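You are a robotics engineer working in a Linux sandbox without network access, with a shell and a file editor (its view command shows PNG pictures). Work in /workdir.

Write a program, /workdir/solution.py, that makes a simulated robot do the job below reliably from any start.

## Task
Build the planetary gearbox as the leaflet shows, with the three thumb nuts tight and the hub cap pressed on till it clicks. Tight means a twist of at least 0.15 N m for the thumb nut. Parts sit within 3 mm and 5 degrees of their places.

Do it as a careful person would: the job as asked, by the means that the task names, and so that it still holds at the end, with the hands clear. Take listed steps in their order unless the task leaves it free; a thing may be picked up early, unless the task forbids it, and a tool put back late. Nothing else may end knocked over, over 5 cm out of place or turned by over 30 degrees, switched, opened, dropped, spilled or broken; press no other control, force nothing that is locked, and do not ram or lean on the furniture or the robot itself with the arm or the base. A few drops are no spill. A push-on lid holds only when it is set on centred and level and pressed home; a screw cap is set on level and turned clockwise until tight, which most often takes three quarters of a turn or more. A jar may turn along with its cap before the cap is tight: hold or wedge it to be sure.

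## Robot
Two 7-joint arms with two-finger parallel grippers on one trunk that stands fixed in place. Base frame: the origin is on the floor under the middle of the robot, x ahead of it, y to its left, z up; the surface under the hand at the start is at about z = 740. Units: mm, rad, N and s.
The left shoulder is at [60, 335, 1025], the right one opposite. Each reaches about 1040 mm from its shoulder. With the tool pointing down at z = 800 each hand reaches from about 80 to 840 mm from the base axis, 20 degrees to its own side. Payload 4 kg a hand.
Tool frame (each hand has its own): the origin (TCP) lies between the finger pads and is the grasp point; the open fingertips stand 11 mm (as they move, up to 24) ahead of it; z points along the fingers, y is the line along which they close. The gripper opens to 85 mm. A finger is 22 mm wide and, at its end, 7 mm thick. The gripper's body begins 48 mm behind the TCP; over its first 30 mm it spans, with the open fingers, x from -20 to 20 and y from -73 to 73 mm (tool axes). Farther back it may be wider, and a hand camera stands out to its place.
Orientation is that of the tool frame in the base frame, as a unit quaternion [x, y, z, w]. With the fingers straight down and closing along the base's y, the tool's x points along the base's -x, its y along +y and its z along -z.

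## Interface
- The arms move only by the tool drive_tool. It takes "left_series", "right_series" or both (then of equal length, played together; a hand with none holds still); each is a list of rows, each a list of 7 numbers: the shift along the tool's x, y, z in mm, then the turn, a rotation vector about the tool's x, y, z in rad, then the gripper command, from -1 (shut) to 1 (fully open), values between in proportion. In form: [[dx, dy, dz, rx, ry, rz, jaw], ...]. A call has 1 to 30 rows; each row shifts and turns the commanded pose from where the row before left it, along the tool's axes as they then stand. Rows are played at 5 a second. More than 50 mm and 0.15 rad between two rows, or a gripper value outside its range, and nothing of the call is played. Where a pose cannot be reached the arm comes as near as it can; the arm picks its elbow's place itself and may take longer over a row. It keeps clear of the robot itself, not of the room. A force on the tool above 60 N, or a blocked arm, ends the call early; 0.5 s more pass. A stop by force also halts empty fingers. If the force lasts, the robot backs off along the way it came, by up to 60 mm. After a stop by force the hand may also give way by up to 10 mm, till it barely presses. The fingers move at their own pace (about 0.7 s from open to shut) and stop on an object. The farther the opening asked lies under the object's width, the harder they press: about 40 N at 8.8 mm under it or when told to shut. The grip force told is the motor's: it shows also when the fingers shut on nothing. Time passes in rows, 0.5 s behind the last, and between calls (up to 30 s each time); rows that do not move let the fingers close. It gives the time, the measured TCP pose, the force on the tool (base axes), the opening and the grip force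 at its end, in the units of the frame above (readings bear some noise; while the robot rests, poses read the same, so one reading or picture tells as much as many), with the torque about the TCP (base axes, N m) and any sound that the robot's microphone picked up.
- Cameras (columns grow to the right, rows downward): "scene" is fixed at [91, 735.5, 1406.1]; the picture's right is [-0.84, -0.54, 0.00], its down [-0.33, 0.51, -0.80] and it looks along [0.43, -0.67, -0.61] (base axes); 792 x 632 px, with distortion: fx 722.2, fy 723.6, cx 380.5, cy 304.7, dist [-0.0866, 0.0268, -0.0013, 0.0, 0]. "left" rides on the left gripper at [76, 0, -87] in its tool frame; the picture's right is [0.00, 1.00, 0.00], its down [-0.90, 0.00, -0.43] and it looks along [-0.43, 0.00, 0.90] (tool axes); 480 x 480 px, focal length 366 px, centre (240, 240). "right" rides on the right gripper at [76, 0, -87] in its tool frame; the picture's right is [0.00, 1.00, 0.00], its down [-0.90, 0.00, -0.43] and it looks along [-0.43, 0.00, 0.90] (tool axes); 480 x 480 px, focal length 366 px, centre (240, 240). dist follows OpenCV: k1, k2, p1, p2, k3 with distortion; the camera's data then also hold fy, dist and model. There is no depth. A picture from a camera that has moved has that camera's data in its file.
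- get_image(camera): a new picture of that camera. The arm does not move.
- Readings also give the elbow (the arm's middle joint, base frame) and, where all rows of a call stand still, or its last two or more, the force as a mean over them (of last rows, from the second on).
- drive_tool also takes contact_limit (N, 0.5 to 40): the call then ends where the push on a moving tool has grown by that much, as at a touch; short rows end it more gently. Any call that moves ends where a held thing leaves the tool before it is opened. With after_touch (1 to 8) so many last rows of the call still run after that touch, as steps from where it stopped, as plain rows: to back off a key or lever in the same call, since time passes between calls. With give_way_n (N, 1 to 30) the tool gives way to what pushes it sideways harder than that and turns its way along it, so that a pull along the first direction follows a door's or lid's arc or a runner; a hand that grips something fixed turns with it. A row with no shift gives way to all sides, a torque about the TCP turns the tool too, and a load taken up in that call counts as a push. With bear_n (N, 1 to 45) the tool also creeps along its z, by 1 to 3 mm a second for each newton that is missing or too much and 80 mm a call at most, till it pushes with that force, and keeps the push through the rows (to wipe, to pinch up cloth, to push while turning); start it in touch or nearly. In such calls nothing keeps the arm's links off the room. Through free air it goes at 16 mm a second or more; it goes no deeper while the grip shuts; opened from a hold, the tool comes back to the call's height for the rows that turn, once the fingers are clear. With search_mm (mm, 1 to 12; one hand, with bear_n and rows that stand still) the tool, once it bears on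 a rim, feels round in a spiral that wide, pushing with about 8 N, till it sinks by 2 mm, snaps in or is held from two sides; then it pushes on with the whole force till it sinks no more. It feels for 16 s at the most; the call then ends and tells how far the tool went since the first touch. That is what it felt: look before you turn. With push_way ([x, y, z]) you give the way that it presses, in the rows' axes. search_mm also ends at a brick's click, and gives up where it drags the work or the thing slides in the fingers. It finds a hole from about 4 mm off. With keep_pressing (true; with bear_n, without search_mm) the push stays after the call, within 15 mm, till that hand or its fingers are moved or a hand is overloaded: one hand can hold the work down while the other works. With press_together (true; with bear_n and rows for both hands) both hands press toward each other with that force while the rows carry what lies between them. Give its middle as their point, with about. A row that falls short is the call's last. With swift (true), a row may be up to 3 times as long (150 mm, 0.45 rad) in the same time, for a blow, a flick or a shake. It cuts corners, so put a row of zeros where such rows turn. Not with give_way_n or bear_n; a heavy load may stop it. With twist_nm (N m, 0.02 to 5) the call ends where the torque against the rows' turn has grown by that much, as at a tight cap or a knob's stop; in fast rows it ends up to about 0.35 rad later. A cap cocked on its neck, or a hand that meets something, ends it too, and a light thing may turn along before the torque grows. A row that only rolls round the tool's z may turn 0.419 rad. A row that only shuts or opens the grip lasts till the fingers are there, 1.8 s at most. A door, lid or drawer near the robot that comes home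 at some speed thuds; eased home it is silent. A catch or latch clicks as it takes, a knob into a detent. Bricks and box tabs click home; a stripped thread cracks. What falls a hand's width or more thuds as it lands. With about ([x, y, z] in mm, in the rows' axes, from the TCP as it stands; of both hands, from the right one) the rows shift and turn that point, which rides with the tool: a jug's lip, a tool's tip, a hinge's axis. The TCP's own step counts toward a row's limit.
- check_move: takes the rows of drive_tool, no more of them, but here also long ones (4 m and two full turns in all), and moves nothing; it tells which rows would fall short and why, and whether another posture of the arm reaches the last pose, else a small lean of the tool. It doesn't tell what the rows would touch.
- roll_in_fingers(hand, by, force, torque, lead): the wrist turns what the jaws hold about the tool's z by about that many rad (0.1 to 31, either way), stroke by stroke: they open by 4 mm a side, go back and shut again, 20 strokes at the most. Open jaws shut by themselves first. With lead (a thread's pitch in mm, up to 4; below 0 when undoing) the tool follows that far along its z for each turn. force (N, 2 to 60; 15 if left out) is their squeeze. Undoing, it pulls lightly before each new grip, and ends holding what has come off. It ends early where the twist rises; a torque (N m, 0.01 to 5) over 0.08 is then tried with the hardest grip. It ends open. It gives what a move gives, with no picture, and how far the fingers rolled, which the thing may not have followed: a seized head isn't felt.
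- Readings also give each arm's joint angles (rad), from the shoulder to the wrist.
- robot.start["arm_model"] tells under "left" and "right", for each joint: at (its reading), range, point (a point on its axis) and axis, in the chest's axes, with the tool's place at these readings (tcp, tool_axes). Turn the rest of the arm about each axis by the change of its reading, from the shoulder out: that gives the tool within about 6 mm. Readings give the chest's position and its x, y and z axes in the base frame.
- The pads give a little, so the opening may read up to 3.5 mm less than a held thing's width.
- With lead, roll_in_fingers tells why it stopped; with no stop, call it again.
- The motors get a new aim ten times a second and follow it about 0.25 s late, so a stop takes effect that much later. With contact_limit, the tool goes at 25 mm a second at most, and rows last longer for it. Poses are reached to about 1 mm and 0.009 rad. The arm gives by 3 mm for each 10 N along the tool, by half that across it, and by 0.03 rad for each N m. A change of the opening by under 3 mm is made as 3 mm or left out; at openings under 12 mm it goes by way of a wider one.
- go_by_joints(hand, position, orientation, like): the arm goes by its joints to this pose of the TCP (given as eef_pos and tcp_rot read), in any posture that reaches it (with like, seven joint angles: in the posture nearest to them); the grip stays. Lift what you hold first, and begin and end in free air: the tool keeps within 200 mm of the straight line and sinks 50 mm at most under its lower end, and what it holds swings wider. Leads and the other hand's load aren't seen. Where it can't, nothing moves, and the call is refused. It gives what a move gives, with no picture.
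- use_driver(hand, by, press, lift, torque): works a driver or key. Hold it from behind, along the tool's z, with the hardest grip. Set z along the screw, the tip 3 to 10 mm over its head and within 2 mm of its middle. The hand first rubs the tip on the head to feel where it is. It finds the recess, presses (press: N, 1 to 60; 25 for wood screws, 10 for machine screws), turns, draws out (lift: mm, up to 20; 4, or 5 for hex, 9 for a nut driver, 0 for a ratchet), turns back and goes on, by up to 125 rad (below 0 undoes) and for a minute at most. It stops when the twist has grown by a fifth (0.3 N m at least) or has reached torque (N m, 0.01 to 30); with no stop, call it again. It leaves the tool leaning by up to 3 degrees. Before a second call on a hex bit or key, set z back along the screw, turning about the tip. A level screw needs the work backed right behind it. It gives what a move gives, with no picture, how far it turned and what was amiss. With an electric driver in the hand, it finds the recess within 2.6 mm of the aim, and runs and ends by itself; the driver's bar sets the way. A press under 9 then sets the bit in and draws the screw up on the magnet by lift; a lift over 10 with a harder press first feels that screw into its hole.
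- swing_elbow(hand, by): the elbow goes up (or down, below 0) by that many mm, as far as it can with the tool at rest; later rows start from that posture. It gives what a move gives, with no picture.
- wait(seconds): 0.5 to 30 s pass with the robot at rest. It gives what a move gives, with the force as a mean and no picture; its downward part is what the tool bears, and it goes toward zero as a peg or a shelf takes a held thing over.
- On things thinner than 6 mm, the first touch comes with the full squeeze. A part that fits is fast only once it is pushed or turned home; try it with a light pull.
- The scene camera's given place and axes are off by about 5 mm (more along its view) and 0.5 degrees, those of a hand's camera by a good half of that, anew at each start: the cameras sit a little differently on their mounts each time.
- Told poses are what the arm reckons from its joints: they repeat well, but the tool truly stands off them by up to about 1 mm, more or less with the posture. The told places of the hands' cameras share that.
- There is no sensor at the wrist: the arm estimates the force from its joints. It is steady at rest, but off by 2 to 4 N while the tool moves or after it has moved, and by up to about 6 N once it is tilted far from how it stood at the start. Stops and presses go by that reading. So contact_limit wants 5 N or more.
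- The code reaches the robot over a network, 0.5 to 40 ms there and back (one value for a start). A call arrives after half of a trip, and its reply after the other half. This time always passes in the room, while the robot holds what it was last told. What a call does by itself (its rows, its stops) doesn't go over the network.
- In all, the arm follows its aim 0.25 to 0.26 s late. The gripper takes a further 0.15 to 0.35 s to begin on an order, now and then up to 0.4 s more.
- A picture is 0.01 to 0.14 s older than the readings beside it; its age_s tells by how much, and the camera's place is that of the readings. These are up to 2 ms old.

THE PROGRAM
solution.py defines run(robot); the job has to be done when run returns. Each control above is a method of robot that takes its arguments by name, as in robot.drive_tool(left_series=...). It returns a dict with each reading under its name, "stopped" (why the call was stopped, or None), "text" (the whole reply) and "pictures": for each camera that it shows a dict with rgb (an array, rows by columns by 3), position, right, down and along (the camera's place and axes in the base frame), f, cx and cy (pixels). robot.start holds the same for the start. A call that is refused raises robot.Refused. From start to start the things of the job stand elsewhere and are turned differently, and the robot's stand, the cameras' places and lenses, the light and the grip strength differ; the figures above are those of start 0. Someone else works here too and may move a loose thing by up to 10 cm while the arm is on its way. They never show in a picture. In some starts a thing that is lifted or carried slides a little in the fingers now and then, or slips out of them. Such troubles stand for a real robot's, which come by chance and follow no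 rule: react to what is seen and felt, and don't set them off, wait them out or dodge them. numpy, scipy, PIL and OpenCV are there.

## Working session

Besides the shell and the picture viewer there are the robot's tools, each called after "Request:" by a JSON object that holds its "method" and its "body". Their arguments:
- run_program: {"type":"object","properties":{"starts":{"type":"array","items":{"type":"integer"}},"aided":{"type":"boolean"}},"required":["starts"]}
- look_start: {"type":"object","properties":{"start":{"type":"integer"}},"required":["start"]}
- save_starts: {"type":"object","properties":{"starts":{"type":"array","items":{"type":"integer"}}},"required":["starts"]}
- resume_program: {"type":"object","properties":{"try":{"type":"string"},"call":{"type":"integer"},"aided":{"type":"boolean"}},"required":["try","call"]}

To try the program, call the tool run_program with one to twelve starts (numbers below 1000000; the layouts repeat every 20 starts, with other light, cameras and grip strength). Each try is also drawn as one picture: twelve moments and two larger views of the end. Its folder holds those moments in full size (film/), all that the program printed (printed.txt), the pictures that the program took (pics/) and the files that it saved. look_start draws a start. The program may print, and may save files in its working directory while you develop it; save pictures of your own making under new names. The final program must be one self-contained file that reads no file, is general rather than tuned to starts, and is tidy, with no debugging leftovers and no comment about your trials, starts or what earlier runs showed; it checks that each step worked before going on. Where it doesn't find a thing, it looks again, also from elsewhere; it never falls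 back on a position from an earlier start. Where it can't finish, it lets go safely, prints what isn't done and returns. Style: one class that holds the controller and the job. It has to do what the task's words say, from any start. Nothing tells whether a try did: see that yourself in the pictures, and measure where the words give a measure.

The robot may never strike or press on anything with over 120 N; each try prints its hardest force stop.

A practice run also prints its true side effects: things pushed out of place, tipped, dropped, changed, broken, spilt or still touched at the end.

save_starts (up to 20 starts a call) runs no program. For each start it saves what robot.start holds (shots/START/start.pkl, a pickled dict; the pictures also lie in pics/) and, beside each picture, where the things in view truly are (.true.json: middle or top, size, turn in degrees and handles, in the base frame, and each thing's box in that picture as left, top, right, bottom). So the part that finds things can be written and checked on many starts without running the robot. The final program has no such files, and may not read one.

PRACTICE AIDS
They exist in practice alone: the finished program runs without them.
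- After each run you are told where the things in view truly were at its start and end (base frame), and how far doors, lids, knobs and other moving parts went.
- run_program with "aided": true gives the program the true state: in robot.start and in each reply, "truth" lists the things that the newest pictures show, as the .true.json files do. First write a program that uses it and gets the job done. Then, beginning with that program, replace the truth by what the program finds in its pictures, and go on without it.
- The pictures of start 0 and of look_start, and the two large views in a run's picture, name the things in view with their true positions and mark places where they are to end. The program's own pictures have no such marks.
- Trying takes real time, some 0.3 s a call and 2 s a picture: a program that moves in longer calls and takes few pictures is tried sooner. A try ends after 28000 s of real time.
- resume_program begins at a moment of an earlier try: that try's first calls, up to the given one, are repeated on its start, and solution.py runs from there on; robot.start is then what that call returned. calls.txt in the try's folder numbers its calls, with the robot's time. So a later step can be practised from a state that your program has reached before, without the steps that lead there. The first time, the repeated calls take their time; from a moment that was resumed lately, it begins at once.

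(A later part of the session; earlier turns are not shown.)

```bash
cd /workdir; cat dev/d_move.py dev/e_survey.py
```

```text
    # ------------------------------------------------------------------ moving

    def tool(self, hand):
        return self.pose(self.reading[hand + "_eef_pos"], Rotation.from_quat(self.reading[hand + "_tcp_rot"]).as_matrix())

    def width(self, hand):
        return self.reading[hand + "_width"]

    def upright(self, hand, position, turn=0.0):
        """The tool pointing down, turned by so much from the wrist's usual place."""
        return self.pose(position) @ self.spin(SIDE[hand] * np.pi / 2 + turn) @ DOWN

    def wrist_turn(self, hand, tools):
        """The tool's rotation vector from the wrist's usual place."""
        return self.rotvec(tools @ self.upright(hand, (0, 0, 0)).T)

    @staticmethod
    def shoulder(hand):
        return np.array(SHOULDER) * (1, SIDE[hand], 1)

    @staticmethod
    def wrist(tools):
        return tools[..., :3, 3] - WRIST_BEHIND_TCP * tools[..., :3, 2]

    def strain(self, hand, tools):
        """How hard each pose is for the arm: near 0 when easy, 10 at the end of its reach or close to a wall."""
        x, y, z = np.moveaxis(self.wrist(tools) - self.shoulder(hand), -1, 0)
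        far, heading = np.sqrt(x ** 2 + y ** 2 + z ** 2), np.arctan2(y, x)
        cosine = (far ** 2 + FOREARM ** 2 - UPPER_ARM ** 2) / (2 * far * FOREARM)
        slope = np.arcsin(z / far) - np.arccos(np.clip(cosine, -1, 1))
        forearm = np.stack([np.cos(slope) * np.cos(heading), np.cos(slope) * np.sin(heading), np.sin(slope)], -1)
        bend = np.arccos((forearm * tools[..., :3, 2]).sum(-1))
        turn, across = self.wrist_turn(hand, tools)[..., 2], -SIDE[hand] * tools[..., 1, 3]
        to_wall = self.table_ends[hand] - np.maximum(SIDE[hand] * self.wrist(tools)[..., 1], -across)
        limits = [(far - 695) / 35, (280 - far) / 36, (bend - 1.7) / 0.28, (0.6 - bend) / 0.4, (240 - to_wall) / 150,
                  (-0.9 - SIDE[hand] * (turn - heading)) / 0.5, (np.abs(turn) - 2.0) / 0.9, (across - 80) / 160, 0 * far]
        return 10 * np.max(limits, axis=0) ** 3 + 0.15 * np.abs(turn) + across.clip(-100) / 200 + 0.5

    def path(self, hand, start, goal, step, turn_step=0.145):
        """Poses on the straight way to the goal, turning through the wrist's usual place."""
        turns = self.wrist_turn(hand, np.array([start, goal]))
        shift = goal[:3, 3] - start[:3, 3]
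        count = max(1, int(np.ceil(max(np.linalg.norm(shift) / step, np.linalg.norm(turns[1] - turns[0]) / turn_step))))
        usual = self.upright(hand, (0, 0, 0))
        return [self.pose(start[:3, 3] + shift * s, turns[0] + (turns[1] - turns[0]) * s) @ usual
                for s in np.arange(1, count + 1) / count]

    def rows(self, hand, poses):
        jaw = float(np.clip(self.opening[hand] / 42.5 - 1, -1, 1))
        steps = [np.linalg.inv(a) @ b for a, b in zip([self.aim[hand]] + poses, poses)]
        return {hand + "_series": [np.r_[s[:3, 3], self.rotvec(s), jaw].round(6).tolist() for s in steps]}

    def within_reach(self, hand, *goals):
        """Whether the arm can go through these poses."""
        self.park(OTHER[hand])
        poses = [self.aim[hand]]
        for goal in goals:
            poses += self.path(hand, poses[-1], goal, 400, 1.0)
        return "fall short" not in self.robot.check_move(**self.rows(hand, poses[1:]))["text"]

    def drive(self, hand, poses, **options):
        """Plays one row for each pose. Returns why the call stopped early, or None."""
        self.reading = self.robot.drive_tool(**self.rows(hand, poses), **options)
        self.aim[hand] = poses[-1]
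        self.clicked |= "snap" in str(self.reading.get("heard"))
        return self.reading["stopped"]

    def move(self, hand, *goals, step=45.0, opening=None, rest=0, **options):
        """Drives through the goals in straight lines. Returns why it stopped early, or None."""
        if opening is not None:
            self.opening[hand] = opening
        poses = [self.aim[hand]]
        for goal in goals:
            poses += self.path(hand, poses[-1], goal, step)
        poses = poses[1:] + [poses[-1]] * rest
        for first in range(0, len(poses), 30):
            stopped = self.drive(hand, poses[first:first + 30], **options)
            there, aim = self.tool(hand), self.aim[hand]
            if stopped and "is now the measured one" in stopped:
                self.aim[hand] = there
            elif options and (stopped or "bear_n" in options):
                self.aim[hand] = self.pose(there[:3, 2] * ((there - aim)[:3, 3] @ there[:3, 2])) @ aim
            elif stopped or self.apart(there, aim) > 7:
                self.aim[hand], stopped = there, stopped or "the pose was not reached"
            self.check_hold(hand)
            if stopped:
                return stopped
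        return None

    def steer(self, hand, goal, within=0.35, **options):
        """Drives to the goal in free air and takes out what the readings say is left."""
        return self.move(hand, goal, rest=1, **options) or self.settle(hand, within)

    def settle(self, hand, within):
        """Corrects the commanded pose till the tool stands on it, to within so many mm sideways."""
        goal = self.aim[hand]
        for _ in range(3):
            off = np.linalg.inv(goal) @ self.tool(hand)
            if np.linalg.norm(off[:2, 3]) < within and abs(off[2, 3]) < 1.2:
                break
            self.aim[hand] = goal @ self.pose(0.7 * off[:3, 3], 0.7 * self.rotvec(off))
            stopped = self.move(hand, goal, rest=1)
            if stopped:
                return stopped
        return None

    def lifted(self, tool, height):
        return self.pose((0, 0, height)) @ tool

    def backed(self, tool, distance):
        return tool @ self.pose((0, 0, -distance))

    def rise(self, hand, tool):
        """How far this pose has to rise for the hand and its load to clear the things on the table."""
        points = self.hand_points(0, 0)
        if self.held and self.held.hand == hand:
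            points = np.vstack([points, self.carry(self.held.pose, np.vstack(self.models[self.held.name].hulls))])
        tallest = max([TABLE + 52] + [TABLE + pose[2, 3] + self.models[name].height for name, pose in self.built])
        return tallest + 12 - self.carry(tool, points)[:, 2].min()

    def travel(self, hand, goal, **options):
        """Goes to the goal by way of a safe height. Returns why it could not, or None."""
        ends = (self.aim[hand], goal)
        height = max(tool[2, 3] + self.rise(hand, tool) for tool in [ends[0]] + self.path(hand, *ends, np.inf, 0.3))
        ways = [self.lifted(end, height - end[2, 3]) for end in ends if height > end[2, 3] + 1]
        return self.move(hand, *ways, goal, **options)

    def raise_elbow(self, hand):
        """Swings the elbow back up if it has drifted to one side, where it could meet a wall."""
        side = np.cross(UP, self.wrist(self.tool(hand)) - self.shoulder(hand))
        if abs((self.reading[hand + "_elbow"] - self.shoulder(hand)) @ side) > 70 * np.linalg.norm(side):
            with suppress(self.robot.Refused):
                self.reading = self.robot.swing_elbow(hand=hand, by=250)

    def resting_pose(self, hand):
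        return self.upright(hand, (400, SIDE[hand] * 390, 1000))

    def set_posture(self, hand):
        """Brings the arm to its resting place by its joints, with the elbow up."""
        spot = self.resting_pose(hand)
        self.move(hand, self.lifted(self.aim[hand], max(930 - self.aim[hand][2, 3], 0)))
        for _ in range(2):
            try:
                self.reading = self.robot.go_by_joints(
                    hand=hand, position=spot[:3, 3].tolist(), like=RESTING_JOINTS,
                    orientation=Rotation.from_matrix(spot[:3, :3]).as_quat().tolist())
                self.aim[hand] = self.tool(hand)
                return
            except self.robot.Refused:
                self.move(hand, spot)

    def park(self, hand):
        spot = self.resting_pose(hand)
        if np.linalg.norm((self.aim[hand] - spot)[:3, 3]) > 10:
            self.raise_elbow(hand)
            if self.travel(hand, spot, opening=85):
                self.set_posture(hand)

    def reach(self, hand, goal, **options):
        """Travels to the goal, from a fresh posture if need be. Returns whether it got there."""
        self.park(OTHER[hand])
        self.working = hand
        self.raise_elbow(hand)
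        options.update(step=30 if self.held else 45, rest=1)
        if self.travel(hand, goal, **options):
            self.set_posture(hand)
            if self.travel(hand, goal, **options):
                return False
        return not self.settle(hand, 1.8)

    def look(self, hand):
        """Takes a picture with the hand at rest in free air."""
        picture = self.robot.get_image(camera=hand)["pictures"][hand]
        axes = Rotation.from_matrix(np.array([picture["right"], picture["down"], picture["along"]]).T).as_matrix()
        tool = self.pose(self.reading[hand + "_eef_pos"], axes @ self.nominal_mount[:3, :3].T)
        return self.make_view(hand, picture, tool, self.width(hand))

    def look_at(self, hand, place, offset, turn=0.0):
        """Takes a picture with the place at this offset from the TCP, in the tool's axes.

        The tool points down, or leans as far as the arm needs it to.
        """
        def leaning(angle):
            tool = self.pose(place, angle * axis / np.linalg.norm(axis)) @ self.upright(hand, (0, 0, 0), turn)
            tool = tool @ self.pose(-np.array(offset))
            points = self.carry(tool, self.hand_points(0, 85))
            return self.lifted(tool, np.clip((heights[self.cells(points)] + 15 - points[:, 2]).max(), 0, 80))

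        axis, heights = np.cross(UP, place - self.shoulder(hand)), self.heights()
        angles = np.arange(-0.32, 0.33, 0.08)
        tools = np.array([leaning(angle) for angle in angles])
        self.reach(hand, tools[(self.strain(hand, tools) + 25 * np.abs(angles)).argmin()], opening=85)
        return self.look(hand)

    def nearer_hand(self, place):
        """The hand that best points down on this place; the one at work, if it does about as well."""
        return min(SIDE, key=lambda hand: self.strain(hand, self.upright(hand, place)) + 2 * (hand != self.working))
    # ------------------------------------------------------------------ finding things

    def mask(self, view, colour):
        """The pixels of one of the parts' colours, judged against the colour of the wood."""
        red, yellow = np.moveaxis(view.hue - self.wood[view.hand], 2, 0)
        found = {"orange": (red > 0.36) & (red > 0.65 * yellow),
                 "yellow": yellow - np.maximum(red, 0) > 0.36,
                 "teal": (red < -0.45) & (yellow > red + 0.3),
                 "blue": (yellow < -0.42) & (yellow <= red + 0.3)}
        coloured = np.any(list(found.values()), axis=0)
        found["grey"] = (red + yellow < -0.2) & ~coloured
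        found["wood"] = ~(coloured | found["grey"])
        return found[colour].astype(np.uint8)

    def finger_mask(self, view, margin=2.0):
        mask = np.zeros(view.light.shape, np.uint8)
        for low, high in self.finger_boxes(view.width):
            corners = self.corners(np.array(low) - margin, np.array(high) + margin)
            for side in ((1, 1, 1), (1, -1, 1)):
                pixels = self.project(view, self.carry(view.tool, corners * side))
                cv2.fillConvexPoly(mask, cv2.convexHull(pixels.round().astype(np.int32)), 1)
        return mask

    def off_table(self, view):
        """The pixels that show the floor, a wall or the leaflet."""
        camera = self.camera(view)
        pixels = np.dstack(np.meshgrid(*map(np.arange, view.light.shape[::-1])))
        ways = (pixels - view.centre) / view.focal @ camera[:3, :2].T + camera[:3, 2]
        cells = self.cells(camera[:3, 3] + ways * (camera[2, 3] - TABLE) / np.maximum(-ways[..., 2:], 0.01))
        return (~self.top_of_table | (self.ground > BOARD_TOP + 1))[cells].astype(np.uint8)

    @staticmethod
    def centre_of(mask):
        moments = cv2.moments(mask, True)
        return np.array([moments["m10"], moments["m01"]]) / max(moments["m00"], 1)

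    def blobs(self, view, colour):
        """The patches of a colour that belong to loose things on the table."""
        hidden = self.finger_mask(view) | self.off_table(view)
        mask = self.mask(view, colour) & (1 - (hidden | self.gearbox_mask(view, colour)))
        return self.patches(view, colour, mask, hidden, 3)

    def patches(self, view, colour, mask, hidden, gaps):
        """The patches of a mask, closed over gaps of so many pixels: their place, area in mm², outline and looks."""
        mask = cv2.morphologyEx(mask, cv2.MORPH_CLOSE, np.ones((gaps, gaps), np.uint8))
        mask = cv2.morphologyEx(mask, cv2.MORPH_OPEN, np.ones((3, 3), np.uint8))
        wood, level = self.mask(view, "wood"), BOARD_TOP + (25 if colour == "blue" else 7)
        cv2.rectangle(hidden, (0, 0), hidden.shape[::-1], 1, 3)
        found = []
        for outline in cv2.findContours(mask, cv2.RETR_EXTERNAL, cv2.CHAIN_APPROX_SIMPLE)[0]:
            filled = cv2.drawContours(np.zeros_like(mask), [outline], -1, 1, -1)
            if filled.sum() < 12:
                continue
            pixel = self.centre_of(filled)
            place, camera = self.on_level(view, pixel, level), self.camera(view)
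            around = cv2.dilate(filled, np.ones((11, 11), np.uint8)) > filled
            light = view.light[filled > 0] / np.median(view.light[around])
            found.append(SimpleNamespace(
                colour=colour, place=place, pixel=pixel, filled=filled,
                area=filled.sum() * ((place - camera[:3, 3]) @ camera[:3, 2] / view.focal) ** 2,
                whole=not hidden[around].any(), on_wood=wood[around].mean(),
                bright=np.percentile(light, 80), dark=(light < 0.55).mean()))
        return found

    def gearbox_mask(self, view, colour="grey"):
        """The pixels where the plate and the parts on it may show this colour."""
        mask = np.zeros(view.light.shape, np.uint8)
        for name, pose in self.gearbox():
            if colour in ("grey", SHAPES[name].colour):
                mask |= self.outline_of(name, pose, view, mask.shape)
        return cv2.dilate(mask, np.ones((7, 7), np.uint8))

    def gearbox(self):
        """The plate and the parts on it, with their poses."""
        return [] if self.plate is None else [(name, self.plate @ pose) for name, pose in [("plate", np.eye(4))] + self.built]

    def wood_map(self, views):
        """Maps of the table: the share of the views of each cell that show wood there, and whether any shows it."""
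        places = self.cell_places(TABLE + 7)
        shown, seen = np.zeros((2, *MAP_SIZE), np.float32)
        for view in views:
            grid = self.project(view, places).astype(np.float32)
            clear = 1 - self.finger_mask(view, 5)
            seen += cv2.remap(clear, grid, None, cv2.INTER_NEAREST)
< truncated lines 283-297 >
...  """Notes anew what lies on the half of the table that these views show."""
        self.sightings = [s for s in self.sightings if s.hand != views[0].hand] + self.note_sightings(views)
        self.chart_clutter(views, views[2].tool[:3, 3], np.array([330, 380]))

    def note_sightings(self, views):
        """Lists the patches that may be parts, each from the view that shows it best."""
        found = []
        for view in views:
            for colour in TALLEST:
                for blob in self.blobs(view, colour):
                    if blob.on_wood > 0.4 or self.from_plate(blob.place) < 15:
                        slant = np.linalg.norm(blob.place[:2] - self.camera(view)[:2, 3])
                        found.append((slant + 1000 * (not blob.whole), len(found), blob))
        kept = []
        for _, _, blob in sorted(found):
            if all(other.colour != blob.colour or np.linalg.norm(other.place - blob.place) > 5 + 0.55 * other.area ** 0.5
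                   for other in kept):
                blob.filled, blob.hand, blob.not_a = None, views[0].hand, set()
                kept.append(blob)
        return kept

    def find_plate(self):
        """Looks for the plate from above, as a square with wood all round it, and notes its rough pose."""
        radius = np.hypot(*np.mgrid[-62:63, -62:63]) * MAP_CELL
        inside, outside = radius < 76, (radius > 110) & (radius < 124)
        for x, y in ((500, 0), (420, 120), (590, 120)):
            views = self.from_above("right", x, (y,)) + self.from_above("left", x, (y,))
            wood, seen = self.wood_map(views)
            score = cv2.filter2D(seen - wood, -1, inside / inside.sum()) + cv2.filter2D(wood, -1, 1.5 * outside / outside.sum())
            middle = np.array(np.unravel_index(score.argmax(), MAP_SIZE)) * MAP_CELL + MAP_CORNER
            view = min(views, key=lambda v: np.linalg.norm(self.project(v, np.r_[middle, TABLE]) - v.centre + (0, 70)))
            fit = max((self.fit("plate", self.pose((*middle, TABLE), (0, 0, angle)), [view], (9, 9, 3, 0.005, 0.005, 0.15),
                                (9, 6, 4, 3, 2, 1.5, 1, 1)) for angle in np.radians(np.arange(0, 90, 10))), key=lambda f: f.support)
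            fit = self.plate_in(self.look_at(self.nearer_hand(fit.pose[:3, 3] + 150 * UP), fit.pose[:3, 3], (-10, 0, 170)), fit.pose)
            if fit.support > SEEN + 0.05:
                self.plate = self.pose((*fit.pose[:2, 3], TABLE), (0, 0, self.yaw(fit.pose)))
                return
        raise Unfinished("the plate was not found")

    def find_board(self, side, views):
        """A parts board, first by the pattern of its pegs and then by its edges."""
        spots = np.array([b.place[:2] for b in self.sightings if b.area < 3000])
        pegs = np.array(FIXTURES[side], float)
        guesses = []
        for angle in np.radians(np.arange(0, 360, 2.5)):
            turned = pegs @ self.spin(angle)[:2, :2].T
            middles = (spots[:, None] - turned).reshape(-1, 2)
            gaps = np.linalg.norm((middles[:, None] + turned)[:, :, None] - spots, axis=3).min(2)
            votes = np.exp(-0.5 * (gaps / 6) ** 2).sum(1)
            guesses.append((-votes.max(), angle, *middles[votes.argmax()]))
        fits = [self.fit("board", self.pose((x, y, TABLE), (0, 0, angle)), views, (6, 6, 0.1, 1e-4, 1e-4, 0.04),
                         (5, 4, 3, 2, 2, 1.5)) for _, angle, x, y in sorted(guesses)[:6]]
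        return max(fits, key=lambda f: f.support)

    def plate_in(self, view, guess):
        """The plate's pose in one close view, trying each way that its pins may point."""
        guess = self.fit("plate", guess, [view], (7, 7, 6, 0.008, 0.008, 0.05), (12, 9, 6, 4, 3, 2)).pose
        fits = [self.fit("plate", pose, [view], (3, 3, 3, 0.01, 0.01, 0.02), (2, 1.5, 1, 1, 1),
                         [(name, pose @ at) for name, at in self.built])
                for pose in (guess @ self.spin(k * np.pi / 2) for k in range(4))]
        return max(fits, key=lambda f: f.support)

    def solve_mount(self, hand, views, fits):
        """Works out how the camera sits on its hand, and where the plate is, from its views."""
        marks = np.array([(*p, 8) for p in SCREWS] + [(*p, 30) for p in PINS])
        seen = [self.project(view, self.carry(fit.pose, marks)) for view, fit in zip(views, fits)]
        first = self.pose((*fits[0].pose[:2, 3], TABLE), (0, 0, self.yaw(fits[0].pose)))

        def unpack(x):
            self.mount[hand] = self.nominal_mount @ self.pose(x[:3], x[3:6] / 100)
            return first @ self.pose(x[6:9], x[9:] / 100)

        def misses(x):
            points = self.carry(unpack(x), marks)
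            pixels = np.concatenate([(self.project(view, points) - target).ravel() for view, target in zip(views, seen)])
            return np.r_[pixels / 0.5, x / (3, 3, 3, 0.5, 0.5, 0.5, 50, 50, 0.2, 0.15, 0.15, 50)]

        return unpack(least_squares(misses, np.zeros(12)).x)

    def calibrate(self, hand):
        middle, side = self.plate[:3, 3], SIDE[hand]
        views, fits = [], []
        for turn, offset in ((-1.2, (-30, 0, 180)), (-1.2, (5, 0, 95)), (0, (5, 0, 95)), (1.4, (5, 0, 95))):
            view = self.look_at(hand, middle, offset, side * turn)
            fit = self.plate_in(view, fits[-1].pose if fits else self.plate)
            if fit.support > 0.4:
                views.append(view)
                fits.append(fit)
        if len(views) < 3:
            raise Unfinished("the plate could not be measured")
        self.plate = self.solve_mount(hand, views, fits)
        return views

    def outline_of(self, name, pose, view, shape, corner=(0, 0)):
        """The pixels that a part covers, in a window of that shape with that corner."""
        mask = np.zeros(shape, np.uint8)
        for hull in self.models[name].hulls:
            pixels = self.project(view, self.carry(pose, hull)) - corner
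            cv2.fillConvexPoly(mask, cv2.convexHull((pixels * 8).astype(np.int32)), 1, cv2.LINE_8, 3)
        return mask

    def meet(self, views, pixels):
        """The point nearest to the rays through one pixel of each view."""
        rays = [self.ray(view, pixel) for view, pixel in zip(views, pixels)]
        across = [np.eye(3) - np.outer(way, way) for _, way in rays]
        return np.linalg.solve(sum(across), sum(a @ eye for a, (eye, _) in zip(across, rays)))

    def attitudes(self, name):
        """Rotations that cover the ways in which a part may lie, the level ones first."""
        tilts = [0] if name in TWO_FACED else [0, 180]
        tilts += range(18, 55 if name == "ring" else 91 if name in TWO_FACED else 163, 18)
        return [self.pose(turn=np.radians(tilt) * np.array([np.cos(a), np.sin(a), 0]))
                for tilt in tilts
                for a in np.linspace(0, 2 * np.pi, max(1, round(18 * np.sin(np.radians(tilt)))), endpoint=False)]

    @staticmethod
    def turns(name):
        """Turns about a part's axis, of which one is near enough to any for a fit."""
        fold = SHAPES[name].fold
        return np.linspace(0, 2 * np.pi / max(fold, 1), {0: 1, 3: 12, 6: 6}.get(fold, 3), endpoint=False)

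    def middle_of(self, name, pose):
        return self.carry(pose, self.models[name].middle)

    def other_face(self, name, pose):
        """The pose of a two-faced part with its other face taken for its foot."""
        return pose @ self.pose((0, 0, self.models[name].height), (0, np.pi, 0))

    def recognise(self, name, views, blobs, others=()):
        """The part that shows as these patches in two views, however it lies among the others, or None."""
        model = self.models[name]
        middle = self.meet(views, [blob.pixel for blob in blobs])
        windows = []
        for view, blob in zip(views, blobs):
            x, y, w, h = cv2.boundingRect(blob.filled)
            windows.append((view, np.pad(blob.filled[y:y + h, x:x + w], 25), np.array([x - 25, y - 25])))

        def outlines(pose):
            return [(self.outline_of(name, pose, view, patch.shape, corner), patch, corner)
                    for view, patch, corner in windows]

        def overlap(pose):
            both, either = np.sum([((a & b).sum(), (a | b).sum()) for a, b, _ in outlines(pose)], axis=0)
            return both / either

        def centred(attitude):
            pose = self.pose(middle) @ attitude @ self.pose(-model.middle)
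            pixels = [self.centre_of(outline) + corner for outline, _, corner in outlines(pose)]
            return self.pose(middle - self.meet(views, pixels)) @ pose

        def merit(fit):
            return (fit.support - 0.2) * fit.count ** 0.5 * (0.5 + overlap(fit.pose))

        def best_fit(poses, lean):
            slack = (4, 4, 4, lean, lean, 0.2)
            rough = [self.fit(name, pose @ self.spin(turn), views, slack, (4, 3, 2, 1.5))
                     for pose in poses for turn in self.turns(name)]
            return max((self.fit(name, fit.pose, views, slack, (2, 1.5, 1, 1, 1, 1), others)
                        for fit in sorted(rough, key=merit)[-8:]), key=merit)

        poses = [centred(attitude) for attitude in self.attitudes(name)]
        level = [pose for pose in poses if abs(pose[2, 2]) > 0.999]
        leaning = sorted((pose for pose in poses if abs(pose[2, 2]) < 0.999), key=overlap, reverse=True)
        best = best_fit(level + [self.pose((*middle[:2], z)) for z in (TABLE, BOARD_TOP)], 1e-3)
        plain = best.support > PLAIN and best.pose[2, 2] > 0 and overlap(best.pose) > 0.68
        free = best_fit([best.pose] + leaning[:6 if plain else None], 0.2)
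        if abs(free.pose[2, 2]) < np.cos(LEVEL) and merit(free) > 1.05 * merit(best):
            best = free
        if best.support < 0.43 or overlap(best.pose) < (0.3 if others else 0.5):
            return None
        pose = self.other_face(name, best.pose) if name in TWO_FACED and best.pose[2, 2] < 0 else best.pose
        for z in (TABLE, BOARD_TOP):
            if self.tilt(pose) < 0.01 and abs(pose[2, 3] - z) < 2:
                pose = self.fit(name, self.lifted(pose, z - pose[2, 3]), views, (1, 1, 0.3, 1e-3, 1e-3, 0.1), (1.5, 1, 1)).pose
        return Part(name, pose, best.support)

    def may_be(self, name, blob):
        """Whether a patch has the colour and the size of this part."""
        least, _, most = AREAS[name]
        return blob.colour == SHAPES[name].colour and least * blob.whole < blob.area < most

    def inspect(self, name, place, within=30.0):
        """Looks closely at a place from two sides. Returns the part if it is there."""
        hand = self.nearer_hand(place + 110 * UP)
        offsets = ((30, -35, 170), (-25, 35, 170)) if name == "ring" else ((55, -30, 95), (0, 35, 95))
        views, blobs = [], []
        for offset in offsets:
            views.append(self.look_at(hand, place, offset))
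            found = [b for b in self.blobs(views[-1], SHAPES[name].colour) if self.may_be(name, b)]
            blobs.append(min(found, key=lambda b: self.beside(b.place, place), default=None))
            if blobs[-1] is None or self.beside(blobs[-1].place, place) > within:
                return None
        part = self.recognise(name, views, blobs)
        if part:
            self.chart_clutter(views, place, 90, part)
        return part

    def gearbox_views(self):
        """Two pictures of the whole gearbox, each with the plate's pose in it."""
        views = []
        for turn in (0.9, -0.9):
            middle = self.carry(self.plate, (0, 0, 15))
            views.append(self.look_at(self.nearer_hand(middle + 125 * UP), middle, (8, 0, 125), turn))
            self.track_plate(views[-1])
            views[-1].plate = self.plate
        return views

    def changed(self, before, view):
        """The pixels in which the gearbox now looks different."""
        def looks(v):
            return np.dstack([np.log(v.light + 20) / 0.16, v.hue / 0.25])

        def marks(v):
            return self.project(v, self.carry(v.plate, [(x, y, 20) for x, y in SCREWS])).astype(np.float32)

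        new, slack = looks(view), np.ones((3, 3), np.uint8)
        old = cv2.warpPerspective(looks(before), cv2.getPerspectiveTransform(marks(before), marks(view)),
                                  view.light.shape[::-1], borderMode=cv2.BORDER_REPLICATE)
        new -= np.median(new - old, axis=(0, 1))
        return np.maximum(new - cv2.dilate(old, slack), cv2.erode(old, slack) - new).max(2) > 1

    def find_fallen(self, name, earlier):
        """Returns the part if it has come to lie on the gearbox since the earlier pictures of it."""
        views, blobs, colour = [], [], SHAPES[name].colour
        for before in earlier:
            self.reach(before.hand, self.plate @ np.linalg.inv(before.plate) @ before.tool, opening=85)
            view = self.look(before.hand)
            self.track_plate(view)
            view.plate, hidden = self.plate, self.finger_mask(view, 4)
            mask = self.changed(before, view) & self.mask(view, colour) & (1 - hidden)
            found = [b for b in self.patches(view, colour, mask, hidden, 7) if self.from_plate(b.place) < 30]
            views.append(view)
            blobs.append(max(found, key=lambda b: b.area, default=None))
            if not found or blobs[-1].area < 0.3 * AREAS[name][0]:
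                return None
        part = self.recognise(name, views, blobs, self.gearbox())
        if part and all(np.linalg.norm((part.pose - pose)[:3, 3]) > 4 for _, pose in self.gearbox()):
            self.chart_clutter(views, part.pose[:3, 3], 90, part)
            return part
        return None

    def locate(self, name):
        """Finds a loose part of this kind, and looks over the table again where it is not as noted."""
        def doubt(blob):
            unlike = {"spacer": blob.bright < 0.9, "cap": blob.bright < 0.9, "bearing": blob.dark < 0.1}.get(name, 0)
            return abs(np.log(blob.area / AREAS[name][1])) + unlike + 0.7 * (not blob.whole) + 0.7 * (blob.hand != first)

        first = "left" if name in ("bearing", "sun", "planet", "spacer") else "right"
        rounds = [(None, 0, 1.2), (first, 0, 1.5), (OTHER[first], 0, 9)]
        for hand, ahead, most_doubt in rounds + [(hand, ahead, 9) for ahead in (-110, 90) for hand in (first, OTHER[first])]:
            if hand:
                self.survey(self.overview(hand, ahead))
            for blob in sorted((b for b in self.sightings if self.may_be(name, b) and doubt(b) < most_doubt), key=doubt):
                if name not in blob.not_a:
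                    part = self.inspect(name, blob.place)
                    near = [b for b in self.sightings if b.colour == blob.colour and np.linalg.norm(b.place - blob.place) < 15]
                    for other in near:
                        other.not_a |= set(SHAPES) if part else {name}
                    if part:
                        return part
        raise Unfinished(f"no {name} was found")
```

```bash
cd /workdir; sed -n 75,105p dev/e_survey.py; cat dev/f_room.py dev/g_pick.py
```

```text
        return [] if self.plate is None else [(name, self.plate @ pose) for name, pose in [("plate", np.eye(4))] + self.built]

    def wood_map(self, views):
        """Maps of the table: the share of the views of each cell that show wood there, and whether any shows it."""
        places = self.cell_places(TABLE + 7)
        shown, seen = np.zeros((2, *MAP_SIZE), np.float32)
        for view in views:
            grid = self.project(view, places).astype(np.float32)
            clear = 1 - self.finger_mask(view, 5)
            seen += cv2.remap(clear, grid, None, cv2.INTER_NEAREST)
            shown += cv2.remap(self.mask(view, "wood") & clear & (view.light > 50), grid, None, cv2.INTER_NEAREST)
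        return shown / np.maximum(seen, 1), np.minimum(seen, 1)

    def from_above(self, hand, x, ys):
        """Pictures of this hand's half of the table, from which it also learns the colour of the wood."""
        views = [self.look_at(hand, (x, SIDE[hand] * y, 1065), (0, 0, 0)) for y in ys]
        self.wood[hand] = np.median(np.vstack([v.hue[(v.light > 50) & (v.hue.sum(2) > 0.15)] for v in views]), axis=0)
        return views

    def overview(self, hand, ahead=0.0):
        y = SIDE[hand] * self.plate[1, 3]
        return self.from_above(hand, np.clip(self.plate[0, 3] - 70 + ahead, 330, 590), (y - 60, y + 100, y + 260, y + 400))

    def survey(self, views):
        """Notes anew what lies on the half of the table that these views show."""
        self.sightings = [s for s in self.sightings if s.hand != views[0].hand] + self.note_sightings(views)
        self.chart_clutter(views, views[2].tool[:3, 3], np.array([330, 380]))

    def note_sightings(self, views):
        """Lists the patches that may be parts, each from the view that shows it best."""
        found = []

    # ------------------------------------------------------------------ keeping clear of things

    @staticmethod
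    def cells(points):
        index = ((points[..., :2] - MAP_CORNER) / MAP_CELL + 0.5).astype(int)
        return index[..., 0].clip(0, MAP_SIZE[0] - 1), index[..., 1].clip(0, MAP_SIZE[1] - 1)

    @staticmethod
    def cell_places(z):
        places = np.dstack(np.meshgrid(*map(np.arange, MAP_SIZE), indexing="ij")) * MAP_CELL + MAP_CORNER
        return np.dstack([places, np.full(MAP_SIZE, z)])

    def from_plate(self, points):
        """How far outside the plate's square these points lie."""
        return np.abs(self.carry(np.linalg.inv(self.plate), points)[..., :2]).max(-1) - 78

    def chart_table(self, wood, seen):
        """Maps where the table's top is, and takes what lies beyond its ends for walls."""
        rows = wood.sum(1) > 0.35 * seen.sum(1)
        front = rows & (self.cell_places(TABLE)[:, 0, 0] < self.plate[0, 3] - 90)
        columns = wood[front].sum(0) > 0.35 * seen[front].sum(0)
        self.top_of_table = np.outer(rows, columns)
        ys = np.flatnonzero(columns) * MAP_CELL + MAP_CORNER[1]
        self.table_ends = {hand: (side * ys).max() for hand, side in SIDE.items()}
        self.ground[:, ~columns] = TABLE + 600

    def chart_ground(self, wood):
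        """Maps the heights of the boards and of the leaflet that leans behind the plate."""
        places = self.cell_places(TABLE)
        off_boards = np.min([(np.abs(self.carry(np.linalg.inv(board), places)[..., :2]) - (145, 135)).max(2)
                             for board in self.boards], axis=0)
        behind = (wood < 0.7) & (places[..., 0] > self.plate[0, 3] + 60) & (self.from_plate(places) > 10) & (off_boards > 45)
        behind = cv2.morphologyEx((behind & (self.ground == TABLE)).astype(np.uint8), cv2.MORPH_OPEN, np.ones((3, 3), np.uint8))
        _, patches, sizes, _ = cv2.connectedComponentsWithStats(cv2.morphologyEx(behind, cv2.MORPH_CLOSE, np.ones((11, 11), np.uint8)))
        behind &= sizes[patches, cv2.CC_STAT_AREA] * MAP_CELL ** 2 > 3000
        behind = cv2.morphologyEx(np.maximum.accumulate(behind), cv2.MORPH_CLOSE, np.ones((1, 61), np.uint8))
        self.ground = np.maximum(self.ground, TABLE + 2 * MAP_CELL * cv2.distanceTransform(behind, cv2.DIST_L2, 3))
        self.ground[off_boards < 0] = BOARD_TOP

    def heights(self):
        """The map of all that stands on the table."""
        heights = np.maximum(self.ground, self.clutter)
        for name, pose in self.gearbox():
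            for solid in SHAPES[name].solids:
                rims = [np.c_[xy + (solid.x, solid.y), np.full(len(xy), solid.top)] for xy in map(self.polygon, (solid.outer, solid.inner))]
                cells = [np.transpose(self.cells(self.carry(pose, rim))[::-1]).astype(np.int32) for rim in rims]
                heights = np.maximum(heights, cv2.fillPoly(np.zeros_like(heights), cells, pose[2, 3] + solid.top))
        return heights

    def chart_clutter(self, views, middle, span, part=None):
        """Maps how high the loose things round a place may stand, as far as all views agree."""
        places = self.cell_places(TABLE)
        region = (np.abs(places[..., :2] - middle[:2]) < span).all(2)
        levels = np.arange(3, 61, 3.0)
        points = places[region] + levels[:, None, None] * UP
        seen, filled = np.zeros(points.shape[:2], int), np.ones(points.shape[:2], bool)
        for view in views:
            tallest = np.max([self.mask(view, colour) * height for colour, height in TALLEST.items()], axis=0)
            known = self.finger_mask(view) | self.gearbox_mask(view) | self.off_table(view)
            if part:
                known |= cv2.dilate(self.outline_of(part.name, part.pose, view, known.shape), np.ones((7, 7), np.uint8))
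            tallest = np.pad(np.where(known, -1.0, cv2.medianBlur(tallest, 3)), 1, constant_values=-1)
            column, row = np.moveaxis((self.project(view, points) + 1.5).astype(int).clip(0, len(tallest) - 1), 2, 0)
            found = tallest[row, column]
            seen += found >= 0
            filled &= (found < 0) | (found >= levels[:, None])
        heights = TABLE + ((filled & (seen > 1)) * (levels[:, None] + 2)).max(0)
        self.clutter[region] = np.where((seen > 1).any(0) | bool(part), heights, self.clutter[region])

    def hand_points(self, closed, opening):
        """Points in the tool's frame all over the hand, as its fingers go from one opening to the other."""
        def grid(low, high, gaps):
            lines = [np.linspace(a, b, int(np.ceil((b - a) / gap)) + 1) for a, b, gap in zip(low, high, gaps)]
            return np.array(np.meshgrid(*lines)).reshape(3, -1).T

        fingers = []
        for (low, near), (far, high), gaps in zip(self.finger_boxes(closed), self.finger_boxes(opening),
                                                  ((4, 4, 13), (9, 7, 16), (10, 11, 15))):
            fingers.append(grid(low, (*high[:2], near[2]), gaps))
        fingers = np.vstack(fingers)
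        body = [grid(*box, (15, 15, 40)) for box in HAND_BODY] + [grid(*WRIST, (50, 50, 100))]
        return np.vstack([fingers, fingers * (1, -1, 1)] + body)

    def crowding(self, tools, points):
        """How badly the hand meets things in each of these poses: 0 with room to spare, 10 where it dips 2.5 mm into one."""
        points = self.carry_all(tools.astype(np.float32), points.astype(np.float32))
        heights, cells = self.heights(), self.cells(points)
        cost = np.zeros(len(tools))
        for margin, weight, deepest in ((0, 4, 10), (1, 1.5, 3), (2, 0.5, 3), (4, 0.15, 3), (7, 0.05, 3)):
            near = cv2.dilate(heights, cv2.getStructuringElement(cv2.MORPH_ELLIPSE, (2 * margin + 1,) * 2))
            cost += weight * (near[cells] + 1 - points[..., 2]).max(1).clip(0, deepest)
        return cost

    def free_spots(self, radius):
        """Places on the bare table with room for this radius, and how much room they have."""
        bare = (self.heights() <= TABLE + 1) & self.top_of_table
        room = cv2.distanceTransform(bare.astype(np.uint8), cv2.DIST_L2, 3)[::10, ::10] * MAP_CELL
        if room.max() <= radius:
            raise Setback("there is no free place on the table")
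        return self.cell_places(TABLE)[::10, ::10][room > radius], room[room > radius]

    # ------------------------------------------------------------------ taking parts

    def tool_poses(self, grip, turns, pitches, depths, offsets):
        """Poses of the tool in a part's frame, with the middle of the band so deep between the pads."""
        attitudes = np.array([self.spin(turn) @ self.pose((0, grip.middle, np.mean(grip.band)), (0, pitch, 0)) @ DOWN @ self.spin(flip)
                              for turn in turns for pitch in pitches for flip in (0, np.pi)])
        shifts = np.array([self.pose((offset, 0, depth - self.tip(grip.width))) for depth in depths for offset in offsets])
        return (attitudes[:, None] @ shifts).reshape(-1, 4, 4)

    def rated_holds(self, part, tools, costs):
        """The holds with these poses for either hand, the best first."""
        if not len(tools):
            return []
        width, world = GRIPS[part.name].width, part.pose @ tools
        strains = {hand: np.maximum(self.strain(hand, world), self.strain(hand, self.backed(world, APPROACH))) for hand in SIDE}
        costs = costs + sum(8.0 * (np.linalg.norm((world - bad)[:, :3] * (40, 40, 40, 1), axis=(1, 2)) < 25) for bad in self.bad_grasps)
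        rough = costs + self.crowding(world, self.tip_corners(width + 7))
        holds = []
        for hand in SIDE:
            keep = np.argsort(rough + strains[hand])[:300]
            for spare, cost in ((13, 0), (7, 1.5)):
                points = self.hand_points(width, width + spare)
                total = cost + self.crowding(world[keep], points) + 0.5 * self.crowding(self.backed(world[keep], 15), points)
                holds += [Hold(hand, tools[k], width, width + spare, c + costs[k] + strains[hand][k]) for k, c in zip(keep, total)]
        return sorted(holds, key=lambda hold: hold.cost)

    def tip_corners(self, width):
        return np.array([(x, y, self.tip(width)) for x in (-11, 11) for y in (-width / 2 - 3, width / 2 + 3)])

    def straight_holds(self, part):
        """Holds along the part's axis, with which it can go straight into the gearbox."""
        grip = GRIPS[part.name]
        turns = np.radians(grip.phase + 360 / grip.fold * np.arange(grip.fold if grip.middle else grip.fold // 2))
        offsets = (0,) if grip.middle or part.name == "nut" else (0, -3, 3)
        tools = self.tool_poses(grip, turns, (0,), np.mean(grip.band) - np.array(grip.levels), offsets)
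        aside = np.abs((tools[:, :3, 0] * tools[:, :3, 3]).sum(1))
        return self.rated_holds(part, tools, 0.6 * aside + 0.4 * (tools[:, 2, 3] - tools[:, 2, 3].min()))

    def slanted_holds(self, part, lean):
        """Holds at any slant, with which the part can be set down upright (lean 0) or on its side (a right angle)."""
        grip, model = GRIPS[part.name], self.models[part.name]
        body = np.vstack([self.corners(*box) for box in HAND_BODY]) + 6 * UP
        tools, costs = [], []
        for slant in np.radians((0, 12, 24, 34, 43, 51, 57)):
            flat = self.tool_poses(grip, (0,), (lean + slant,), np.arange(-2, 9.0), np.arange(-9, 10.0))
            back = np.linalg.inv(flat)
            band = back[:, None, :3, 3] + back[:, None, :3, 2] * (np.arange(*grip.band) + 0.5)[:, None]
            bite = ((np.abs(band[..., 0]) < 10) & (band[..., 2] < self.tip(grip.width) - 1)).sum(1)
            tips, rest = (self.carry_all(flat, points) for points in (self.tip_corners(grip.width), body))
            over_table = np.minimum(*((p[..., 0] + model.radius if lean else p[..., 2]).min(1) for p in (tips, rest)))
            cost = 8 * np.exp(-bite / 2.5) + np.maximum(1.5 - over_table, 0) + 2 * slant ** 2
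            sound = (bite >= 3) & (over_table > -3) & (tips[..., 2].min(1) > grip.ledge + 0.5)
            tools.append(flat[sound])
            costs.append(cost[sound])
        turns = np.array([self.spin(np.radians(grip.phase + 360 * k / grip.fold)) for k in range(grip.fold)])
        tools, costs = (turns[:, None] @ np.vstack(tools)).reshape(-1, 4, 4), np.tile(np.concatenate(costs), grip.fold)
        tilts = np.arccos(np.clip(-tools[:, :3, 2] @ part.pose[2, :3], -1, 1))
        return self.rated_holds(part, tools[tilts < 1.1], (costs + 2 * tilts ** 2)[tilts < 1.1])

    def set_down(self, hand, name, held, lean=0.0, onward=None):
        """The best pose in which to leave a part on the table, and its cost.

        held is its pose in the hand, and onward what it costs each hand to seat it afterwards.
        """
        model, tool = self.models[name], np.linalg.inv(held)
        axis = np.cross(tool[:3, 2], UP)
        axis /= np.linalg.norm(axis) + 1e-9
        pitch = np.arccos(np.clip(-tool[2, 2], -1, 1))
        again = self.pose(model.middle, axis * (lean / 2 - pitch)) @ self.pose(-model.middle) @ tool
        resting = self.pose((0, 0, model.radius if lean else model.middle[2]), -lean * axis) @ self.pose(-model.middle)
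        spots, room = self.free_spots(model.radius + 4)
        poses = np.array([self.spin(turn) @ resting for turn in np.radians(np.arange(0, 360, 30))])[:, None].repeat(len(spots), 1)
        poses[..., :3, 3] += spots
        costs = np.tile(6 * np.exp((model.radius - room) / 18) + np.abs(spots[:, 1] - self.plate[1, 3]) / 250, len(poses))
        poses = poses.reshape(-1, 4, 4)
        costs += np.maximum(self.strain(hand, poses @ tool), self.strain(hand, self.lifted(poses @ tool, 60)))
        costs += np.min([self.strain(other, poses @ again @ self.spin(flip)) + (onward or {}).get(other, 0)
                         for other in SIDE for flip in (0, np.pi)], axis=0)
        keep = np.argsort(costs)[:80]
        width = GRIPS[name].width
        costs = costs[keep] + self.crowding(self.lifted(poses[keep] @ tool, 5), self.hand_points(width, width + 10))
        return poses[keep[costs.argmin()]], costs.min()

    def plans(self, part, seat):
        """The ways to bring the part to its seat, or first to a better place, the best first."""
        def best(holds, count):
            return [hold for hand in SIDE for hold in [h for h in holds if h.hand == hand][:count]]

        plans = []
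        if self.tilt(part.pose) < LEVEL:
            for hold in best(self.straight_holds(part), 16):
                target, cost = self.placing(hold.hand, seat, np.linalg.inv(hold.tool))
                plans.append(Plan(hold.cost + cost, part, hold, self.plate @ target, True))
        if min((plan.cost for plan in plans), default=np.inf) > 8:
            grip, lying = GRIPS[part.name], self.tilt(part.pose) > 1.2
            tools = self.tool_poses(grip, np.radians([grip.phase]), (0,), (np.mean(grip.band) - grip.levels[0],), (0,))
            onward = {hand: min(self.placing(hand, seat, np.linalg.inv(tool))[1] for tool in tools) for hand in SIDE}
            ways = [(part, 0, 6)] + [(part, np.pi / 2, 20)] * int(lying)
            if lying and part.name in TWO_FACED:
                ways.append((part._replace(pose=self.other_face(part.name, part.pose)), 0, 6))
            for seen_as, lean, extra in ways:
                for hold in best(self.slanted_holds(seen_as, lean), 60)[::10]:
                    goal, cost = self.set_down(hold.hand, part.name, np.linalg.inv(hold.tool), lean, onward)
                    plans.append(Plan(hold.cost + cost + extra, seen_as, hold, goal, False))
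        return sorted(plans, key=lambda plan: plan.cost)

    def choose_plan(self, part, seat):
        """The best plan that the arm can follow."""
        for plan in self.plans(part, seat):
            hand, grasp, release = plan.hold.hand, plan.part.pose @ plan.hold.tool, plan.goal @ plan.hold.tool
            above = self.lifted(release, max(TABLE + HOVER - plan.goal[2, 3], 15))
            if self.within_reach(hand, self.backed(grasp, APPROACH), grasp, self.lifted(grasp, 60), above, release):
                return plan
        self.set_posture("left")
        self.set_posture("right")
        raise Setback(f"the {part.name} is out of reach")

    def check_hold(self, hand):
        if self.held and self.held.hand == hand and abs(self.width(hand) - self.held.width) > 3.5:
            name, self.held = self.held.name, None
            raise Setback(f"the {name} is not in the fingers")

    def touch_limit(self, hand):
        """The push that ends a careful move, before it would shift a held part in the fingers."""
        return float(np.clip(0.3 * self.reading[hand + "_grasp_force"], 7, 9)) if self.held else 9.0

    def pick(self, part, hold):
        """Takes the part after a last look at it. Returns whether the hand holds it."""
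        hand = hold.hand
        self.bad_grasps.append(part.pose @ hold.tool)
        if not self.reach(hand, self.backed(part.pose @ hold.tool, APPROACH), opening=hold.opening):
            return False
        fit = self.fit(part.name, part.pose, [self.look(hand)], (1, 1, 0.2, 0.005, 0.005, 0.03), (3, 2, 1.5, 1))
        if fit.support < 0.65 * part.support:
            return False
        tool = fit.pose @ hold.tool
        if not self.move(hand, self.backed(tool, APPROACH - 3), tool, step=6, contact_limit=self.touch_limit(hand)):
            self.move(hand, opening=max(hold.width - 12, 0), rest=1)
        if abs(self.width(hand) - hold.width) > 3:
            self.let_go(hand, hold.opening)
            return False
        self.bad_grasps.pop()
        self.held = SimpleNamespace(hand=hand, name=part.name, width=hold.width, pose=np.linalg.inv(self.tool(hand)) @ fit.pose)
        self.held.pose[1, 3] = np.linalg.inv(hold.tool)[1, 3]
        around = np.linalg.norm(self.cell_places(0)[..., :2] - part.pose[:2, 3], axis=2) < self.models[part.name].radius + 6
        self.clutter[around] = TABLE + 20
        self.move(hand, self.lifted(tool, 8), self.lifted(tool, 24), step=8)
        return True

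    def let_go(self, hand, opening):
        self.held = None
        self.move(hand, opening=opening, rest=1)
        self.move(hand, self.backed(self.aim[hand], 10), self.backed(self.aim[hand], APPROACH), step=20)

    def measure_held(self, view):
        """Brings the held part's pose in the hand up to date, also where it has slid in the fingers."""
        name, guess, others = self.held.name, view.tool @ self.held.pose, self.gearbox()
        best = self.fit(name, guess, [view], (1, 0.5, 0.3, 0.005, 0.01, 0.1), (4, 3, 2, 1.5, 1, 1), others, view.tool)
        slid = self.best(self.fit(name, self.lifted(guess, z), [view], (1, 0.5, 3, 0.01, 0.15, 0.1),
                                  (6, 4, 3, 2, 1.5, 1, 1), others, view.tool) for z in (-7, -3, 0, 3))
        if slid.support > 1.12 * best.support:
            best = slid
        if best.support < SEEN - 0.05:
            raise Setback(f"the {name} does not lie well in the fingers")
        self.held.pose = np.linalg.inv(view.tool) @ best.pose
        return best

    def put_down(self, hand, goal):
        """Sets the held part down in this pose, by feel."""
        if self.reach(hand, self.lifted(goal @ np.linalg.inv(self.held.pose), 20)):
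            tool = goal @ np.linalg.inv(self.held.pose)
            self.move(hand, *(self.lifted(tool, z) for z in (6, 4, 2, 0.5, -1, -2.5, -4)), step=4, contact_limit=7)
            self.let_go(hand, self.held.width + 10)
        else:
            raise Setback("the free place is out of reach")
```

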